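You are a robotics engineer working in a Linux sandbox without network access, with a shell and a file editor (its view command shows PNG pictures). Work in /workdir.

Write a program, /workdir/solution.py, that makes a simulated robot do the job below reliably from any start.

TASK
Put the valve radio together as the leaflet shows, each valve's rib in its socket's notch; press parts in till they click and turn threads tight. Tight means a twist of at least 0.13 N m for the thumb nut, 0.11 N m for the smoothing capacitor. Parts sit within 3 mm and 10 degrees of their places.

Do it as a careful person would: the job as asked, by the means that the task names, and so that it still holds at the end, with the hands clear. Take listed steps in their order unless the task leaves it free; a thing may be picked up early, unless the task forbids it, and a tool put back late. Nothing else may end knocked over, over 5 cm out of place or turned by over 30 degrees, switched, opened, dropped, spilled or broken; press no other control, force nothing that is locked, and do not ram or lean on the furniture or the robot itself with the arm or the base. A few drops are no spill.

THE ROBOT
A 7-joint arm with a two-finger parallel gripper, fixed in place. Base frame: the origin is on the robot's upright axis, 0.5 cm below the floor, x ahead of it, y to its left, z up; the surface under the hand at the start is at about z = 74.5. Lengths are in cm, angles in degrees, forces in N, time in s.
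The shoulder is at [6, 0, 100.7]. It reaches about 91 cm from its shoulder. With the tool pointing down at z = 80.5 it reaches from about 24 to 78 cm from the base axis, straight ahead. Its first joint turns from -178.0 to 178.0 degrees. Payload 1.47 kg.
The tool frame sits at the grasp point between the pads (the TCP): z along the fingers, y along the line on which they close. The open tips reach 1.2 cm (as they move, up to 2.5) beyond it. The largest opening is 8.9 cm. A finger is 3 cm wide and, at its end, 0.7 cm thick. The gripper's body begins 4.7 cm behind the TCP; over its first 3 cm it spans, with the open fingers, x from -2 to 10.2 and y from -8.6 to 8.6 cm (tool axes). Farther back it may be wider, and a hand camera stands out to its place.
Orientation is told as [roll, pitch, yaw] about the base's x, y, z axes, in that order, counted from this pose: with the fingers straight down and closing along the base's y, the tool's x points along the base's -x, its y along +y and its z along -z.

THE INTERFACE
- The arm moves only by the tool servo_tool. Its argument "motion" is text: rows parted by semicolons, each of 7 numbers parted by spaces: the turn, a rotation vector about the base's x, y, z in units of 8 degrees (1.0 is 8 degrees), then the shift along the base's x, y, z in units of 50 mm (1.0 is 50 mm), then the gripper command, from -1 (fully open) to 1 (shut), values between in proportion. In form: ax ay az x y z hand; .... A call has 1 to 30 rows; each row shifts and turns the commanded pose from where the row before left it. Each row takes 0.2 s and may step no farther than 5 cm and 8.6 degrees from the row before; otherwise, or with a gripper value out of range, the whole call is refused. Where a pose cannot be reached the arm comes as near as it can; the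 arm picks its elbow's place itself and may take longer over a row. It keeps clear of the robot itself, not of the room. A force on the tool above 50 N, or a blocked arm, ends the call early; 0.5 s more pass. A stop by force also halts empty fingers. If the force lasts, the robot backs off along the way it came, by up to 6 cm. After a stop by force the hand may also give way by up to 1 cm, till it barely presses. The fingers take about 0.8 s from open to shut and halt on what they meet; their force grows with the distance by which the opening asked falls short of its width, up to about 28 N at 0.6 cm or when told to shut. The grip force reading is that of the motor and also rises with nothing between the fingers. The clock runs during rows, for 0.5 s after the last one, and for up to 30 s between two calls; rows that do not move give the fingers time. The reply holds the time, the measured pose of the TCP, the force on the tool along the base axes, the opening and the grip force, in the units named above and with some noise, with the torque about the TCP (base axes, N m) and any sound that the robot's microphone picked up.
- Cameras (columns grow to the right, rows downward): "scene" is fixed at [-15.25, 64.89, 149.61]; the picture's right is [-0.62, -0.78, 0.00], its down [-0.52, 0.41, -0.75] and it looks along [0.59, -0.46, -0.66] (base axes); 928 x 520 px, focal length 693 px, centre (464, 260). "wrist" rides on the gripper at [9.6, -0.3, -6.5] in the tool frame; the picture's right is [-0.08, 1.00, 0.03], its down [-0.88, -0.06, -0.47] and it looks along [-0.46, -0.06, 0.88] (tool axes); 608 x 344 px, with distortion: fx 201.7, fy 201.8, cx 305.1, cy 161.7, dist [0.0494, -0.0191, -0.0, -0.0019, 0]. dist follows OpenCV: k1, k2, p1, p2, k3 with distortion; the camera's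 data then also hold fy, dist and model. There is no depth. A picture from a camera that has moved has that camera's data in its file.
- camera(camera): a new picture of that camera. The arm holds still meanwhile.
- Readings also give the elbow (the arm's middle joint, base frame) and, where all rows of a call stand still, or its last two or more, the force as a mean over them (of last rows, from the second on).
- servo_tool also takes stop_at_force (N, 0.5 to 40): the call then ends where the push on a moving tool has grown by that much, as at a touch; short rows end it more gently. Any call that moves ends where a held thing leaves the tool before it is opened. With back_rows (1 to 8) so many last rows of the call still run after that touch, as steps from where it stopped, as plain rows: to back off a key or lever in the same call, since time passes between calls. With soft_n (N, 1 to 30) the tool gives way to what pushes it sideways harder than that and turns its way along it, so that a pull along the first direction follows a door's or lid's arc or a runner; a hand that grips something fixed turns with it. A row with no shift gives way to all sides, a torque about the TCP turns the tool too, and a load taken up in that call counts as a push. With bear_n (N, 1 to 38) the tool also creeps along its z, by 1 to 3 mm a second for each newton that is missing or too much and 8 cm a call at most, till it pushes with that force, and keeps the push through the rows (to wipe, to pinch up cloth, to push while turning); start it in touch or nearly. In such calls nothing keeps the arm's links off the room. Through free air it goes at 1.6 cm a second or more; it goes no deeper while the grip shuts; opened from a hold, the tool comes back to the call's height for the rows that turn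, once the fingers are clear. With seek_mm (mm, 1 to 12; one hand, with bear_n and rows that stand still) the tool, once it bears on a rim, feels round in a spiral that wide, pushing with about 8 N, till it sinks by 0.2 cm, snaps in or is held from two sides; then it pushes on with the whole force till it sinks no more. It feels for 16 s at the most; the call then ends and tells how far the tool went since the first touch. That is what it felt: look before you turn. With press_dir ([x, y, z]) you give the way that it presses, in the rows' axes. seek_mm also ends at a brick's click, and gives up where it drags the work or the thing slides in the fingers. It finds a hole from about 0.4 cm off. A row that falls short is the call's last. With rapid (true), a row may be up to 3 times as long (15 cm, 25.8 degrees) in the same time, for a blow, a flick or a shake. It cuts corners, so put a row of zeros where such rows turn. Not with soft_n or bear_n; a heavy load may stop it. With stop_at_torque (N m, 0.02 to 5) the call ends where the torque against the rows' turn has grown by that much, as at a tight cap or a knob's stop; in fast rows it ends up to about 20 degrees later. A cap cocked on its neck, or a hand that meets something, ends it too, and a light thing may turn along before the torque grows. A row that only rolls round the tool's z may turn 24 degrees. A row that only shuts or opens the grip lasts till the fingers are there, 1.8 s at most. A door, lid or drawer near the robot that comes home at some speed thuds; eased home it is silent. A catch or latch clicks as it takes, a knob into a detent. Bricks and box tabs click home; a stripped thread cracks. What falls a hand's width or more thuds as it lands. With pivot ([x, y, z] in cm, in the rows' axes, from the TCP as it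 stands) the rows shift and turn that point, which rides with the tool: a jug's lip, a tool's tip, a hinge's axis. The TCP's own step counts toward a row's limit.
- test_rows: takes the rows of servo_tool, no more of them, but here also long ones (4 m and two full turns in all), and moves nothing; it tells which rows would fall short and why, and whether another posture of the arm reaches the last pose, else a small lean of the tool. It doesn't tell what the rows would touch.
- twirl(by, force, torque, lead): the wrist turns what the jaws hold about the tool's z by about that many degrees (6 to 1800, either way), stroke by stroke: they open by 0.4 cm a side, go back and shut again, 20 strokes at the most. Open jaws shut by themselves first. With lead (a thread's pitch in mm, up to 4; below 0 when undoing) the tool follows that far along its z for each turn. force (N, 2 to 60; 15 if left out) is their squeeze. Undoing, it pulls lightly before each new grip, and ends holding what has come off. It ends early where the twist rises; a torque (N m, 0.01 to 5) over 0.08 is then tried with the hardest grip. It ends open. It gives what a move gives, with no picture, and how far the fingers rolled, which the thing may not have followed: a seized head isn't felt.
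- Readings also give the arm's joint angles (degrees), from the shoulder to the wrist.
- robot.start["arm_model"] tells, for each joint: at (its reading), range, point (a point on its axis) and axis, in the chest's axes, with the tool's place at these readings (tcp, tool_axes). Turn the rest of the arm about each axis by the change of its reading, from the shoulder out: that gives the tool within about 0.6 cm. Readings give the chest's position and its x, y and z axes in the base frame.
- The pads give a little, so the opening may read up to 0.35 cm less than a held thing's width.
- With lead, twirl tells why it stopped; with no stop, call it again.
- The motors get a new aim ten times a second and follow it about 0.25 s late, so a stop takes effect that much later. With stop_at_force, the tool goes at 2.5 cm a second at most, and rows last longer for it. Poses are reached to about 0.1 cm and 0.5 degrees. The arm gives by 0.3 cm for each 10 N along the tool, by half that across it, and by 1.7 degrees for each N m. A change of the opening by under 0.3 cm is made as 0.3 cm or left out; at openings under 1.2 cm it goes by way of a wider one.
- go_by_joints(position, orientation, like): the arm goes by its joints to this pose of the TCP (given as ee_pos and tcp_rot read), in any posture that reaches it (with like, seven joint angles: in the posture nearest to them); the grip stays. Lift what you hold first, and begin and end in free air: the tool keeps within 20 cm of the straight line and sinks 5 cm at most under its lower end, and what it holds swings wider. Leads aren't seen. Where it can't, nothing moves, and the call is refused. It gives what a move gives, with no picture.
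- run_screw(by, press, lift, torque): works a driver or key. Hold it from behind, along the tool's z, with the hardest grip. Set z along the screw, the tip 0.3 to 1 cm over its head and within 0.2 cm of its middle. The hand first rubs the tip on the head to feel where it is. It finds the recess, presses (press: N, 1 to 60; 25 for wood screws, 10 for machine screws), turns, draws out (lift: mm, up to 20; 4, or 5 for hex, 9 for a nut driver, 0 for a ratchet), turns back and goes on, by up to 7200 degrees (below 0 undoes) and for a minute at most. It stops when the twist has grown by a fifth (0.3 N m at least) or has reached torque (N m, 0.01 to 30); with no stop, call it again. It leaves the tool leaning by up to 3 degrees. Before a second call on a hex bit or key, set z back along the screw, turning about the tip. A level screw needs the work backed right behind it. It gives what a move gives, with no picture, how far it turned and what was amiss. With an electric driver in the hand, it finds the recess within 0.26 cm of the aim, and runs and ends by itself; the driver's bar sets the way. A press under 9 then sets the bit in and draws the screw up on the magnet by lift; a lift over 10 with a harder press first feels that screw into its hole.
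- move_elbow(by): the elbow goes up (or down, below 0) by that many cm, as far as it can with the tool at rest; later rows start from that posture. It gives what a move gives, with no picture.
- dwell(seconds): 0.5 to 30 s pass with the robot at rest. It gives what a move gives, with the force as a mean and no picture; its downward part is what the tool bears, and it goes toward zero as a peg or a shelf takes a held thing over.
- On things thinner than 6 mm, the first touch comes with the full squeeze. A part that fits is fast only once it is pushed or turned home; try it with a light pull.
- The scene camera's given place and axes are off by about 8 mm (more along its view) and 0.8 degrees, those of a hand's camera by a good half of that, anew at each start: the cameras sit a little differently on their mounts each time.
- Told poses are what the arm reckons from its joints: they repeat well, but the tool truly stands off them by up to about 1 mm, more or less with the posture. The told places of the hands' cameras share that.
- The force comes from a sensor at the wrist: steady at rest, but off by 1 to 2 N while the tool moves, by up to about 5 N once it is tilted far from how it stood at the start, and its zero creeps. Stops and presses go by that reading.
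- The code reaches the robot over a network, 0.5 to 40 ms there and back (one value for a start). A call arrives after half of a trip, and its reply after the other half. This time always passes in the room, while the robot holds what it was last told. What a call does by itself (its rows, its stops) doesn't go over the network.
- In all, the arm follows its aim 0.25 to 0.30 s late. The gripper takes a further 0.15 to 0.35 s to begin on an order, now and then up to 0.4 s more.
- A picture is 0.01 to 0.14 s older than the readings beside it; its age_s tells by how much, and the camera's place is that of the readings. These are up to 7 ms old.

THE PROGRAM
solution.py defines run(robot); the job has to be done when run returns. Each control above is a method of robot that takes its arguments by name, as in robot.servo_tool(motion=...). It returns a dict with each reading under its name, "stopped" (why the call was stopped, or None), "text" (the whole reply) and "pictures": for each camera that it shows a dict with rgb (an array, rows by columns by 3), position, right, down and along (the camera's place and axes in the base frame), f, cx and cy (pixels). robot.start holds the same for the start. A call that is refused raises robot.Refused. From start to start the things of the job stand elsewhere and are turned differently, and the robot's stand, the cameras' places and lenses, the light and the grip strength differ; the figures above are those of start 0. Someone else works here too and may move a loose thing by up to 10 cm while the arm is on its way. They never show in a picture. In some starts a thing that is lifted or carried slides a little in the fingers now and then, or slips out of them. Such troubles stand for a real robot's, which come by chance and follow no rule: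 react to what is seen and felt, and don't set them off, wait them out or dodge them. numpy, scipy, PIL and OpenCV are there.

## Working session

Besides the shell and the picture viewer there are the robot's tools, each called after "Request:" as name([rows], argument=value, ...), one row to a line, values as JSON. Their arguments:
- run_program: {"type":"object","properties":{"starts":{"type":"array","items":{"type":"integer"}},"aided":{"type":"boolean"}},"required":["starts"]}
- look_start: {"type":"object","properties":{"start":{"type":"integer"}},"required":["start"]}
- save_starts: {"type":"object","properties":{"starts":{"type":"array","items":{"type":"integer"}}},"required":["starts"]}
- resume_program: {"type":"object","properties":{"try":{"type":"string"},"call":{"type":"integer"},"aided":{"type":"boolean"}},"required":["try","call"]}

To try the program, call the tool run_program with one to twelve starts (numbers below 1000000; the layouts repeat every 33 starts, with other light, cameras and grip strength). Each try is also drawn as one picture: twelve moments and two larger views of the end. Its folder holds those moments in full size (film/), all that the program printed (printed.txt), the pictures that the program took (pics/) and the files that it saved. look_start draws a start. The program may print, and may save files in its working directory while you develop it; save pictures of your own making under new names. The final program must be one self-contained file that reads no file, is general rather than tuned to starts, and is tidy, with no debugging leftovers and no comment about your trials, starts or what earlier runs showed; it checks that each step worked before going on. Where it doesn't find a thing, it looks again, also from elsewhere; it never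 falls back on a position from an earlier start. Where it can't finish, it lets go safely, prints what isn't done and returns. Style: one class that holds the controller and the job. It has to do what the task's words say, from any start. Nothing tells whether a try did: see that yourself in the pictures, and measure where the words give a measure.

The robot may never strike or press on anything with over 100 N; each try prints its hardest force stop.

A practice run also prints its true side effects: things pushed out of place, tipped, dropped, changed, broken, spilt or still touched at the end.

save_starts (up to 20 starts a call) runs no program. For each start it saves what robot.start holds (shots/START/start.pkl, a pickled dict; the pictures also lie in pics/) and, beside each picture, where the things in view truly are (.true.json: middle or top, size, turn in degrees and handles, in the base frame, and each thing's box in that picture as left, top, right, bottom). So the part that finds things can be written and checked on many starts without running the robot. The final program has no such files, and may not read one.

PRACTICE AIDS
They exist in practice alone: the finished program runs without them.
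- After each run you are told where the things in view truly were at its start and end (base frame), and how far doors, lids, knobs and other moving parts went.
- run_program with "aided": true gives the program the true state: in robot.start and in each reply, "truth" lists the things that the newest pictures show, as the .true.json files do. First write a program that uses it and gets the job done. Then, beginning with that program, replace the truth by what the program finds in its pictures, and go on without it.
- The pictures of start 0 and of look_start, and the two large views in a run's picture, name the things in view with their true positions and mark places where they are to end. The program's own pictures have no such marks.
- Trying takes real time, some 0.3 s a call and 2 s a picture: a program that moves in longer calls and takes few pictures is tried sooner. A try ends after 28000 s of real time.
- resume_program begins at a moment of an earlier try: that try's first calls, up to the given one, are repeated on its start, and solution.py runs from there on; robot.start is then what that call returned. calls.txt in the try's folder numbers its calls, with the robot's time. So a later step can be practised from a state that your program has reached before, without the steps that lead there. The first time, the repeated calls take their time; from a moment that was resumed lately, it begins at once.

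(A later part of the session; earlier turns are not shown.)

```bash
cd /workdir && cat src/c_vision.py src/d_find.py
```

```text
# ---------------------------------------------------------------- seeing

def project(lens, points):
    """The pixels of points given in the camera's frame."""
    k1, k2, p1, p2, k3 = lens.dist
    depth = np.maximum(points[..., 2], 1e-3)
    x, y = points[..., 0] / depth, points[..., 1] / depth
    r = x * x + y * y
    held = np.minimum(r, lens.rim)
    gain = 1 + held * (k1 + held * (k2 + held * k3))
    near = r <= lens.rim
    u = x * gain + near * (2 * p1 * x * y + p2 * (r + 2 * x * x))
    v = y * gain + near * (2 * p2 * x * y + p1 * (r + 2 * y * y))
    return np.stack([u, v], -1) * lens.focal + lens.centre


def lens_of(data):
    height, width = data["rgb"].shape[:2]
    lens = Record(focal=np.array([data["f"], data.get("fy", data["f"])]),
                  centre=np.array([data["cx"], data["cy"]]), size=np.array([width, height]),
                  dist=np.array(data.get("dist", np.zeros(5))))
    radius = np.linspace(0, 3, 300)
    bent = radius * np.polyval([*lens.dist[[4, 1, 0]], 1], radius ** 2)
    lens.rim = radius[np.cumprod(np.gradient(bent, radius) > 0.6) > 0][-1] ** 2
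    pixels = np.stack(np.meshgrid(np.arange(1.5, width, 4), np.arange(1.5, height, 4)), -1)
    flat = (pixels - lens.centre) / lens.focal
    flat = unit(flat) * np.interp(norm(flat), np.maximum.accumulate(bent), radius)[..., None]
    lens.rays = np.dstack([flat, np.ones(flat.shape[:2])])
    return lens


def in_frame(lens, points, border=2):
    pixels = project(lens, points)
    ahead = np.hypot(points[..., 0], points[..., 1]) < points[..., 2] * np.sqrt(lens.rim)
    return ahead & np.all((pixels >= border) & (pixels <= lens.size - 1 - border), -1)


def read(image, pixels):
    """The image's values at a two-dimensional array of pixels."""
    return cv2.remap(image, pixels.astype(np.float32), None, cv2.INTER_LINEAR,
                     borderMode=cv2.BORDER_REPLICATE)


def cone_hits(cones, origin, rays):
    x, y, r0, z0, r1, z1 = cones.T
    slope = (r1 - r0) / (z1 - z0)
    dx, dy, dz = rays.T[..., None]
    x, y, radius = origin[0] - x, origin[1] - y, r0 + slope * (origin[2] - z0)
    a = dx * dx + dy * dy - (slope * dz) ** 2
    b = x * dx + y * dy - radius * slope * dz
    with np.errstate(invalid="ignore", divide="ignore"):
        root = np.sqrt(b * b - a * (x * x + y * y - radius * radius))
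        depth = np.stack([-b - root, -b + root]) / a
        z = origin[2] + depth * dz
        return np.where((depth > 0) & ((z - z0) * (z - z1) <= 0), depth, np.inf).min(0)


def box_hits(boxes, origin, rays):
    enter, leave = 0.0, np.inf
    for axis in range(3):
        rate = 1 / (rays[:, axis, None] + 1e-12)
        middle, half = (boxes[:, axis] - origin[axis]) * rate, boxes[:, 3 + axis] * np.abs(rate)
        enter, leave = np.maximum(enter, middle - half), np.minimum(leave, middle + half)
    return np.where(enter < leave, enter, np.inf)


def cast(scene, rays):
    """Depth, paint and owner of what rays meet in a scene of (model, pose in the camera)."""
    depth = np.full(len(rays), np.inf)
    paint, owner = np.zeros(len(rays), int), np.full(len(rays), -1)
    for number, (model, pose) in enumerate(scene):
        back = inv(pose)
        origin, local = back[:3, 3], rays @ back[:3, :3].T
        hull = np.r_[model.middle, model.high - model.middle + 0.1][None]
        near = np.flatnonzero(box_hits(hull, origin, local)[:, 0] < depth)
        if len(near):
            hits = np.c_[cone_hits(model.cone, origin, local[near]),
                         box_hits(model.box, origin, local[near])]
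            paints = np.r_[model.cone_paint, model.box_paint]
            hits[:, paints == PAINT["glass"]] = np.inf
            front = hits.min(1) < depth[near]
            near, hits = near[front], hits[front]
            depth[near], owner[near] = hits.min(1), number
            paint[near] = paints[hits.argmin(1)]
    return depth, paint, owner


def outline(model, eye):
    """Points and tangents on a model's creases and on its silhouette from an eye point."""
    points, tangents = [model.points], [model.tangents]
    for x, y, r0, z0, r1, z1 in model.cone[np.abs(model.cone[:, 5] - model.cone[:, 3]) > 0.1]:
        away = np.hypot(eye[0] - x, eye[1] - y)
        radius = r0 + (r1 - r0) / (z1 - z0) * (eye[2] - z0)
        if abs(radius) < away:
            share = np.linspace(0, 1, int(np.hypot(r1 - r0, z1 - z0) / model.spacing) + 3)[1:-1]
            for side in (-1, 1):
                angle = np.arctan2(eye[1] - y, eye[0] - x) + side * np.arccos(radius / away)
                out = np.array([np.cos(angle), np.sin(angle), 0])
                a, b = out * r0 + (x, y, z0), out * r1 + (x, y, z1)
                points.append(a + share[:, None] * (b - a))
                tangents.append(np.tile(unit(b - a), (len(share), 1)))
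    return np.concatenate(points), np.concatenate(tangents)


def visible_edges(lens, model, pose, others, palette):
    """The model's edges that should show as a change of colour."""
    points, tangents = outline(model, inv(pose)[:3, 3])
    keep = in_frame(lens, apply(pose, points), 6)
    points, tangents = points[keep], tangents[keep] @ pose[:3, :3].T
    seen = apply(pose, points)
    pixel = unit(np.cross(seen, tangents)) * norm(seen)[:, None] / lens.focal[0]
    scene = [(model, pose)] + others
    sides = [cast(scene, seen + pixel * step) for step in (-0.06, 0.06)]
    nearest = np.minimum(sides[0][0], sides[1][0])
    before, after = sides[0][1], sides[1][1]
    keep = (np.abs(nearest - 1) * norm(seen) < 0.25) & (palette.trust[before, after] > 0)
    keep = np.flatnonzero(keep & (norm(np.cross(unit(seen), unit(tangents))) > 0.25))
    for step, paint in ((-1.2, before), (1.2, after)):
        keep = keep[cast(scene, seen[keep] + pixel[keep] * step)[1] == paint[keep]]
    seen = seen[keep]
    pixels = project(lens, seen)
    along = unit(project(lens, seen + 0.01 * tangents[keep]) - pixels)
    across = along[:, ::-1] * (1, -1)
    across *= np.sign(np.sum((project(lens, seen + pixel[keep]) - pixels) * across, 1))[:, None]
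    return Record(points=points[keep], pixels=pixels, along=along, across=across,
                  before=before[keep], after=after[keep])


def find_edges(image, edges, palette, reach):
    """Looks across each expected edge for its change of colour; notes where and how clear it is."""
    steps = np.arange(-reach - 2, reach + 2.1, 0.5)
    line = edges.pixels[:, None] + edges.across[:, None] * steps[:, None]
    colours = sum(read(image, line + edges.along[:, None] * side) for side in (-1, 0, 1)) / 3
    profile = np.einsum("nsc,nc->ns", colours, palette.change[edges.before, edges.after])
    slope = ndimage.gaussian_filter1d(profile, 1.6, axis=1, order=1, mode="nearest") * 2
    edges.trust = palette.trust[edges.before, edges.after]
    slope = np.where(edges.trust[:, None] < 1, np.abs(slope), slope)
    left, middle, right = slope[:, 3:-5], slope[:, 4:-4], slope[:, 5:-3]
    peaks = np.where((middle >= left) & (middle > right), np.clip(middle, 0, 0.25), 0)
    best = (np.arange(len(peaks)), (peaks * (1 - 0.5 * (steps[4:-4] / reach) ** 2)).argmax(1))
    bend = np.maximum(2 * middle[best] - left[best] - right[best], 1e-6)
    offset = steps[4:-4][best[1]] + np.clip(0.25 * (right[best] - left[best]) / bend, -0.3, 0.3)
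    edges.found = edges.pixels + edges.across * offset[:, None]
    edges.weight = np.clip((peaks[best] - 0.03) / 0.08, 0, 1)


def fit_edges(pictures, model, place, others, spread, palette, reaches=(6, 3, 2)):
    """Finds the numbers x for which place(x, picture) lays the model's edges on the pictures'.

    spread tells how far each number may stray from zero; others holds, for each picture, the
    things that may hide the model. Gives x, the share of edges found and the doubt left in x.
    """
    spread = np.asarray(spread, float)
    x = np.zeros(len(spread))
    for reach in reaches:
        views = []
        for picture, scene in zip(pictures, others):
            edges = visible_edges(picture.lens, model, place(x, picture), scene, palette)
            if len(edges.points):
                find_edges(picture.image, edges, palette, reach)
                views.append((picture, edges))
        if sum(len(edges.points) for _, edges in views) < 8:
            return Record(x=x, support=0.0, doubt=spread, views=views)
        trust = np.concatenate([edges.trust for _, edges in views])
        clarity = np.concatenate([edges.weight for _, edges in views]) * trust

        def misses(values):
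            return np.concatenate([
                np.sum((project(p.lens, apply(place(values, p), e.points)) - e.found) * e.across, 1)
                for p, e in views])

        miss = misses(x)
        slopes = np.array([misses(x + step) - miss for step in np.diag(spread * 1e-3)]).T * 1e3
        move = np.zeros(len(x))
        for width in np.geomspace(reach, max(0.6, reach / 4), 8):
            weight = clarity / (1 + ((miss + slopes @ move) / width) ** 2) ** 2
            stiffness = slopes.T @ (slopes * weight[:, None]) + np.eye(len(x))
            move = -np.linalg.solve(stiffness, slopes.T @ (weight * miss) + x / spread)
        x = x + move * spread
    support = np.sum(clarity / (1 + (misses(x) / 1.2) ** 4)) / (trust.sum() + 3)
    return Record(x=x, support=support, doubt=np.sqrt(np.diag(inv(stiffness))) * spread, views=views)


def palette_of(colours):
    """For each pair of paints, the mix of channels that tells them apart, and how well it does.

    Between paints that look alike, any step of brightness will do, but is trusted less.
    """
    shade = colours * np.diff(RANGES[:, 0]) * 0.28
    scatter = shade[:, :, None] * shade[:, None] + 8.0 ** 2 * np.eye(3) + 8.0 ** 2
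    step = colours[None] - colours[:, None]
    change = np.linalg.solve(scatter[None] + scatter[:, None], step[..., None])[..., 0]
    contrast = np.sqrt(np.sum(change * step, -1))
    change /= np.maximum(contrast, 1e-3)[..., None] ** 2
    change[contrast < 1.1] = 1 / 150
    trust = np.where(contrast < 1.1, 0.25, 1.0) * (1 - np.eye(len(colours)))
    exact = np.array([{"mixed": 0, "anode": 0.3}.get(paint, 1) for paint in PAINTS])
    trust *= np.outer(exact, exact)
    return Record(colours=colours, change=change, contrast=contrast * (trust > 0), trust=trust)


def sample(picture, image, points):
    """An image's values at points of the room, and whether the picture shows those points."""
    seen = apply(inv(picture.pose), points)
    pixels = project(picture.lens, seen)
    ahead = np.hypot(seen[..., 0], seen[..., 1]) < seen[..., 2] * np.sqrt(picture.lens.rim)
    return read(image, pixels), ahead & (read(picture.cover, pixels) < points[..., 2] + 1.5)


def plan_view(pictures, images, points, sharpness=8):
    """Blends the images at points of the room, favouring views from straight above."""
    total, weights = 0.0, 1e-12
    for picture, image in zip(pictures, images):
        values, shown = sample(picture, image, points)
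        weight = shown * unit(picture.pose[:3, 3] - points)[..., 2] ** sharpness
        total, weights = total + values.T * weight.T, weights + weight
    return np.ascontiguousarray((total / weights.T).T, np.float32), weights


def level_grid(middle, half, step, height):
    ticks = np.arange(-round(half / step), round(half / step) + 1) * step
    x, y = np.meshgrid(ticks + middle[0], ticks + middle[1])
    return np.stack([x, y, 0 * x + height], -1)


def tones(rgb):
    return np.log(np.float32(rgb) + 20) @ TONE_MIX


def commonest(colours):
    """The colour that most of the colours are near to."""
    colours = colours[::len(colours) // 600 + 1]
    shades = tones(colours) / (0.2, 0.03, 0.04)
    near = norm(shades[:, None] - shades) < 1
    return np.median(colours[near[near.sum(1).argmax()]], 0)


def spot_chassis(pictures, middle, table_height, palette):
    """The rough pose of the chassis, by its pattern from above, and how well that matches."""
    step = 0.5
    x, y = np.meshgrid(np.arange(-17.5, 17.6, step), np.arange(-9.5, 9.6, step))
    rays = np.c_[x.ravel(), y.ravel(), np.full(x.size, -200.0)]
    paints = cast([(MODELS["chassis"], shift(-204 * Z) @ grow(0.975))], rays)[1].reshape(x.shape)
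    pattern = cv2.GaussianBlur(tones(palette.colours[paints]), None, 1.2)
    grid = level_grid(middle, 90, step, table_height + DECK)
    plan = cv2.GaussianBlur(tones(plan_view(pictures, [p.image for p in pictures], grid)[0]), None, 1.2)
    plan, pattern = (image - cv2.GaussianBlur(image, None, 5) for image in (plan, pattern))
    grain = np.float32(np.indices(plan.shape).sum(0) % 2) * 0.04  # keeps blank areas from matching
    centre, found = len(grid) // 2, []
    for angle in range(0, 360, 4):
        spun = cv2.warpAffine(plan, cv2.getRotationMatrix2D((centre, centre), angle, 1), None) + grain
        _, score, _, corner = cv2.minMaxLoc(cv2.matchTemplate(spun, pattern, cv2.TM_CCOEFF_NORMED))
        offset = (np.array(corner) - centre) * step + (17.5, 9.5)
        found.append((score, shift([*middle[:2], table_height]) @ turn(Z, angle) @ shift([*offset, 0])))
    return max(found, key=lambda entry: entry[0])


def spot_leaflet(pictures, chassis):
    """The leaning sheet behind the chassis: the plane on which the pictures agree best."""
    u, v = np.meshgrid(np.arange(-60.0, 61), np.arange(1.0, 31))
    sheet = np.stack([u, v, 0 * u], -1)
    greys = [cv2.GaussianBlur(tones(picture.image)[..., 0], None, 1.5) for picture in pictures]

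    def judge(angle, gap):
        pose = chassis @ shift(gap * Y) @ turn(Z, angle) @ turn(X, 60)
        prints = []
        for picture, grey in zip(pictures, greys):
            values, shown = sample(picture, grey, apply(pose, sheet))
            prints.append(np.tanh(8 * (values - cv2.GaussianBlur(values, None, 2))) * shown)
        agreement = sum(a * b for a, b in itertools.combinations(prints, 2)).mean(0)
        agreement = ndimage.gaussian_filter1d(ndimage.uniform_filter1d(agreement, 43), 2)
        return agreement.max(), angle, gap, pose @ shift(u[0, agreement.argmax()] * X)

    def best(angles, gaps):
        return max(map(judge, *combos(angles, gaps)), key=lambda entry: entry[0])

    _, angle, gap, _ = best(range(-44, 45, 4), np.arange(12, 48, 1.2))
    score, _, _, pose = best(angle + np.arange(-4, 5), gap + np.arange(-1.2, 1.3, 0.3))
    return score, pose


def likeness_chart(table):
    """For each paint and each colour code, from 0 to 1: how well they suit each other."""
    shades = tones(combos(*[range(2, 256, 4)] * 3).T)

    def within(low, high):
        depth = np.minimum(shades - low, high - shades) / np.float32([0.3, 0.07, 0.1])
        return np.clip(depth + 0.5, 0, 1).prod(1)

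    bare = within(tones(table) - (0.5, 0.045, 0.06), tones(table) + (0.2, 0.045, 0.09))
    return np.float32([within(*ranges.T) * (1 - 0.85 * bare) for ranges in RANGES])


def colour_codes(colours):
    return np.int32(np.clip(colours / 4, 0, 63)) @ np.int32([4096, 64, 1])


def stencils(kind, pose, step, palette):
    """For each telling paint of a resting part: its height, and its patch against its surround."""
    model = MODELS[kind]
    grid = level_grid((0, 0), norm(model.high - model.middle) + 1, step, -300)
    depth, paints, _ = cast([(model, shift(-300 * Z) @ pose)], grid.reshape(-1, 3))
    heights, paints = 300 * (1 - depth.reshape(grid.shape[:2])), paints.reshape(grid.shape[:2])
    for paint in np.unique(paints[palette.contrast[0, paints] > 0]):
        patch = paints == paint
        away = ndimage.distance_transform_edt(~patch) * step
        ring = (away > 0.35) & (away < 1.1) & (paints != PAINT["mixed"])
        rim = patch & ~ndimage.binary_erosion(patch)
        weight = np.sqrt(patch.sum()) * np.clip(palette.contrast[0, paint] - 1, 0.1, 1)
        yield paint, heights[rim].mean(), np.float32(patch / patch.sum() - ring / ring.sum()), weight


def propose(kind, rest, layer, grid, allowed, palette, count):
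    """The likeliest poses of a part; layer(paint, height) gives that paint's likeness on the grid."""
    step = grid[0, 1, 0] - grid[0, 0, 0]
    parts = list(stencils(kind, rest, step, palette))
    plain = norm(rest[:2, 2]) < 0.1 and not len(MODELS[kind].box)
    angles = np.arange(0, 360, 360 if plain else 4 if kind in ("dial", "block") else 15)
    scores = np.zeros((len(angles),) + grid.shape[:2], np.float32)
    for paint, height, stencil, weight in parts:
        for score, angle in zip(scores, angles):
            spin = cv2.getRotationMatrix2D((len(stencil) // 2,) * 2, -float(angle), 1)
            match = cv2.filter2D(layer(paint, round(height / 0.7) * 0.7), -1,
                                 cv2.warpAffine(stencil, spin, None))
            score += np.log(np.maximum(match, 0) + 0.1) * weight / sum(part[3] for part in parts)
    scores = (np.exp(scores) - 0.1) * allowed
    for _ in range(count):
        _, row, column = np.unravel_index(scores.argmax(), scores.shape)
        near = norm(grid - grid[row, column]) < 2.5
        here, least = scores[:, near], max(0.1, 0.6 * scores.max())
        for _ in range(4 if kind in ("plug", "clear") else 2):
            way, at = np.unravel_index(here.argmax(), here.shape)
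            if here[way, at] > least:
                yield here[way, at], shift(grid[near][at]) @ turn(Z, angles[way]) @ rest
            here[np.abs(wrap(angles - angles[way])) < 50] = 0
        scores[:, near] = 0


def colours_seen(pictures, model, pose, others):
    """The paints that a model and the table round it should show, and the colours seen there."""
    paints, colours = [], []
    across = np.linspace(-1.1, 1.1, 30) * norm(model.high - model.middle)
    for picture, scene in zip(pictures, others):
        seen = inv(picture.pose) @ pose
        rays = apply(seen, model.middle) + combos(across, across, [0]).T
        _, paint, owner = cast([(model, seen)] + scene, rays)
        keep = in_frame(picture.lens, rays) & (owner <= 0)
        paints.append(paint[keep])
        colours.append(read(picture.image, project(picture.lens, rays)[None])[0, keep])
    return np.concatenate(paints), np.concatenate(colours)


def agreement(paints, colours, chart):
    """How well the colours suit their paints; large and telling patches count most."""
    total, weights = 0.0, 1e-6
    for paint in set(paints) - {PAINT[name] for name in PALE}:
        likes = chart[paint, colour_codes(colours[paints == paint])]
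        total, weights = total + likes.mean() * len(likes) ** 0.5, weights + len(likes) ** 0.5
    return total / weights if total else 0.5
```

```bash
cd /workdir && cat src/g_survey.py src/h_parts.py
```

```text
    # ---- finding the things

    def spot_at(self, radius, bearing):
        """The point of the table at that distance and bearing from the shoulder."""
        return np.r_[self.shoulder[:2], self.table] + radius * turn(Z, bearing)[:3, 0]

    def calibrate(self, pictures, reaches):
        """Fits the chassis's place and size, the table's height and the camera's mount at once."""
        pose, scale = self.chassis.pose, self.scale

        def mount(x):
            return shift(x[5:8]) @ turn(x[8:11])

        def place(x, picture):
            moved = shift(x[:3]) @ pose @ turn(Z, x[3])
            return inv(picture.told @ mount(x)) @ moved @ grow(scale + x[4])

        fit = fit_edges(pictures, MODELS["chassis"], place,
                        [self.around(picture, self.chassis) for picture in pictures],
                        [1, 1, 1, 3, 0.03, 0.2, 0.2, 0.2, 0.3, 0.3, 0.3], self.palette, reaches)
        self.chassis.pose = shift(fit.x[:3]) @ pose @ turn(Z, fit.x[3])
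        self.table, self.scale, self.eye_fix = self.chassis.pose[2, 3], scale + fit.x[4], mount(fit.x)
        for picture in pictures:
            self.develop(picture)
        log("calibrate", fit.support, fit.x, fit.doubt * 10)  #dev
        return fit.support

    def balance(self, pictures):
        """Takes the colour cast from the grey deck, then the colour of the table round it."""
        grid = level_grid((0, 0), 40, 0.5, 0)
        edge = (np.abs(grid[..., :2]) - (18, 10)).max(-1)
        grid[edge < 0, 2] = DECK
        plan, weight = plan_view(pictures, [np.float32(picture.rgb) for picture in pictures],
                                 apply(self.chassis.pose, grid * self.scale))
        self.gain = COLOURS[PAINT["deck"]] / np.median(plan[(edge < -1) & (weight > 0.01)], 0)
        beside = (edge > 3) & (np.abs(grid[..., 1] - 5) < 15) & (weight > 0.001)
        table = commonest(cv2.blur(plan, (3, 3))[beside]) * self.gain
        self.palette = palette_of(np.vstack([table, COLOURS[1:]]))
        self.chart = likeness_chart(table)
        for picture in pictures:
            self.develop(picture)

    def find_chassis(self):
        pictures = []
        for radius, bearings in ((40, (60, 15, -30)), (52, (-55, -10, 35, 80))):
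            pictures += [self.look_at(self.spot_at(radius, bearing), 44) for bearing in bearings]
            score, pose = spot_chassis(pictures, self.shoulder, self.table, self.palette)
            log("chassis", score, pose[:3, 3], heading(pose[:3, 0]))  #dev
            if score > 0.5:
                break
        else:
            raise RuntimeError("the chassis was not found")
        self.chassis = Record(kind="chassis", pose=pose)
        self.things = [self.chassis]
        self.balance(pictures)
        self.calibrate(pictures, (5, 3, 2))
        keep("high", pictures)  #dev
        pose, along = self.chassis.pose, heading(self.chassis.pose[:3, 0])
        fronts = [self.look_at(apply(pose, (side * 4, 14, 8)), 42, along - 90 + side * 25, 40)
                  for side in (1, 0, -1)]
        score, sheet = spot_leaflet(fronts, pose)
        self.things.append(Record(kind="leaflet", pose=sheet))
        self.unknown_height = 9.0
        close = [self.look_at(apply(pose, (x, 1, DECK)), 19, along + bearing, slant, along + spin)
                 for x, bearing, slant, spin in ((-7, 225, 40, 225), (-3, 180, 20, 180), (0, 90, 25, 90),
                                                 (3, 0, 20, 0), (5, -45, 40, -45))]
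        self.things.pop()
        self.balance(pictures + close)
        if self.calibrate(pictures + fronts + close, (8, 5, 3, 2)) < 0.3:
            raise RuntimeError("the chassis does not look as it should")
        self.leaflet = Record(kind="leaflet", pose=spot_leaflet(fronts, self.chassis.pose)[1])
        self.things.append(self.leaflet)
        log("leaflet", score, inv(self.chassis.pose) @ self.things[1].pose[:, 3])  #dev
        keep("fronts", fronts); keep("close", close)  #dev
        self.overview = [self.develop(picture) for picture in pictures]
        self.map_table(self.overview)

    def middle(self, thing):
        return apply(thing.pose, MODELS[thing.kind].middle * self.scale)

    def refine(self, thing, pictures, reaches=(9, 5, 3, 2), spread=None, frame=None):
        """A thing's pose as the pictures show it, with a grade from 0 to 1 for how well it fits."""
        model, size, middle = MODELS[thing.kind], grow(self.scale), self.middle(thing)
        if len(pictures) > 1:
            pictures = [p for p in pictures if sample(p, p.cover, middle[None, None])[1].all()]
        pictures = sorted(pictures, key=lambda p: norm(p.pose[:3, 3] - middle))[:4]
        if not pictures:
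            return Record(kind=thing.kind, pose=thing.pose, grade=0.0, views=0)
        others = [self.around(picture, thing) for picture in pictures]
        tilt = 0.01 if lean(thing.pose[:3, 2]) < 1 else 6
        spread = (1, 1, 0.2, tilt, tilt, 12) if spread is None else spread
        frame = shift(middle) if frame is None else frame

        def moved(x):
            return frame @ shift(x[:3]) @ turn(x[3:]) @ inv(frame) @ thing.pose

        paints, colours = colours_seen(pictures, model, thing.pose @ size, others)
        local = self.palette.colours.copy()
        for paint in np.unique(paints):
            local[paint] = 0.3 * local[paint] + 0.7 * np.median(colours[paints == paint], 0)
        fit = fit_edges(pictures, model, lambda x, picture: inv(picture.pose) @ moved(x) @ size,
                        others, spread, palette_of(local), reaches)
        paints, colours = colours_seen(pictures, model, moved(fit.x) @ size, others)
        grade = fit.support * agreement(paints, colours, self.chart)
        return Record(kind=thing.kind, pose=moved(fit.x), grade=grade, views=len(pictures), fit=fit)  #dev
        return Record(kind=thing.kind, pose=moved(fit.x), grade=grade, views=len(pictures))

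    def map_table(self, pictures):
        """Notes where the table is bare, and how far each point lies inside its edge."""
        self.plan = level_grid(self.chassis.pose[:2, 3], 75, 0.5, self.table)
        image = plan_view(pictures, [picture.image for picture in pictures], self.plan, 16)[0]
        miss = (tones(cv2.blur(image, (3, 3))) - tones(self.palette.colours[0])) / (0.4, 0.09, 0.11)
        labels = ndimage.label(ndimage.binary_opening(norm(miss) < 1, iterations=3))[0]
        bare = labels == np.bincount(labels[labels > 0]).argmax()
        top = cv2.fillConvexPoly(0 * np.uint8(bare), cv2.convexHull(cv2.findNonZero(np.uint8(bare))), 1)
        self.inland = (ndimage.distance_transform_edt(top) - ndimage.distance_transform_edt(1 - top)) / 2

    def from_edge(self, points):
        at = (points - self.plan[0, 0]) / 0.5
        return ndimage.map_coordinates(self.inland, [at[..., 1], at[..., 0]], order=1, mode="nearest")

    def grounds(self, grid):
        """The heights at which a part may rest, each with the points of the grid that are open."""
        behind = apply(inv(self.leaflet.pose), grid)
        hidden = (behind[..., 2] < 1) & (np.abs(behind[..., 0]) < 30 - behind[..., 2] / 2)
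        grounds = [(0.0, (self.from_edge(grid) > -1.0) & ~hidden)]
        for thing in self.things:
            if thing.kind == "block":
                local = np.abs(apply(inv(thing.pose), grid)) / self.scale
                grounds.append((BLOCK_TOP, np.all(local < MODELS["block"].high, -1)))
        for height, inside in grounds:
            points = grid.reshape(-1, 1, 3) + (height + 1.6) * Z
            inside &= self.room(points, 0.0, slack=99).reshape(inside.shape) > 0.4
        return [ground for ground in grounds if ground[1].any()]

    def candidates(self, kinds, pictures, middle, half, spare=2):
        """Graded guesses, the best first, at parts of these kinds round a point of the table."""
        grid = level_grid(middle, half, 0.3 if half > 9 else 0.2, self.table)
        codes = [colour_codes(picture.image) for picture in pictures]

        @functools.cache
        def layer(paint, height):
            maps = [self.chart[paint, code] for code in codes]
            return plan_view(pictures, maps, grid + height * Z, 2 if "dial" in kinds else 6)[0]

        found = []
        for kind, (ground, allowed) in itertools.product(set(kinds), self.grounds(grid)):
            for tilt, roll in [(0, 0)] * (kind != "fuse") + LYING.get(kind, []):
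                lift = {"dial": 1.27, "fuse": 0.4 * (ground > 0)}.get(kind, 0)
                lift -= 0.85 * (ground > 0 and tilt == 0 and kind in BLOCK_HOLES)
                rest = grow(self.scale) @ shift((ground + lift) * Z) @ resting(kind, tilt, roll)
                for score, pose in propose(kind, rest, layer, grid, allowed, self.palette,
                                           kinds.count(kind) + spare * (ground == 0)):
                    guess = self.refine(Record(kind=kind, pose=pose @ grow(1 / self.scale)), pictures)
                    guess.rank = guess.grade * score
                    guess.score = score  #dev
                    found.append(guess)
        return sorted(found, key=lambda guess: -guess.rank)

    def missing(self):
        kinds = list(KIT)
        for thing in self.things:
            if thing.kind in kinds:
                kinds.remove(thing.kind)
        return kinds

    def is_new(self, guess):
        """Whether a guess is of a missing kind and clear of the things that are known."""
        model = MODELS[guess.kind]
        spine = np.linspace(0.2, 0.8, 3)[:, None] * (model.high - model.low) * Z + model.low * Z
        spine = apply(guess.pose, spine * self.scale)[None]
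        below = [thing for thing in self.things if thing.kind in ("block", "chassis")]
        return guess.kind in self.missing() and self.room(spine, 0.0, below, 99)[0] > 0

    def take_stock(self, pictures, middle, half):
        """Adds the missing things that the pictures show; a doubtful one gets a close look."""
        for least, kinds in ((0.5, LARGE), (0.1, LARGE), (0.52, KIT), (0.2, KIT), (0.1, KIT)):
            kinds = [kind for kind in self.missing() if kind in kinds]
            for guess in self.candidates(kinds, pictures, middle, half) if kinds else []:
                if guess.grade > least and self.is_new(guess):
                    if guess.grade < 0.5 or guess.views < 2 or guess.kind == "clear":
                        guess = self.close_look(guess)
                    if guess and self.is_new(guess):
                        self.things.append(guess)
                        log("stock", guess.kind, guess.grade, self.middle(guess), lean(guess.pose[:3, 2]))  #dev

    def close_views(self, thing):
        """Pictures from near by, towards a lying part's two ends or from both sides."""
        middle, axis = self.middle(thing), thing.pose[:3, 2]
        bearing = heading(axis) if lean(axis) > 45 else heading(middle - self.shoulder) + 90
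        away = 13 + 0.6 * norm(MODELS[thing.kind].high - MODELS[thing.kind].middle)
        return [self.look_at(middle, away, bearing, slant) for slant in (28, -28)]

    def close_look(self, guess):
        """The thing that is near a guess, if close pictures show one of its kind."""
        pictures = self.close_views(guess)
        found = self.candidates([guess.kind], pictures, self.middle(guess), 16 if guess.kind in LARGE else 8, 0)
        keep_look(self, guess, pictures, found)  #dev
        if found and found[0].grade > LEAST_GRADE.get(guess.kind, 0.35):
            found[0].pictures = pictures
            return found[0]
        return None

    def survey(self, offset=0.0):
        """Looks over the table round the chassis, row by row, for whatever is missing."""
        spots = [(x * way + offset, y + offset / 2, 0) for y, way in ((-10, 1), (7, -1), (24, 1))
                 for x in (-46, -24, -2, 20, 42)]
        spots = apply(self.chassis.pose, spots)
        pictures = [self.look_at(spot, 26) for spot in spots[self.from_edge(spots) > -6]]
        keep("low", pictures); keep_state(self)  #dev
        self.map_table(pictures + self.overview)
        self.take_stock(pictures, self.chassis.pose[:3, 3], 64)
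```

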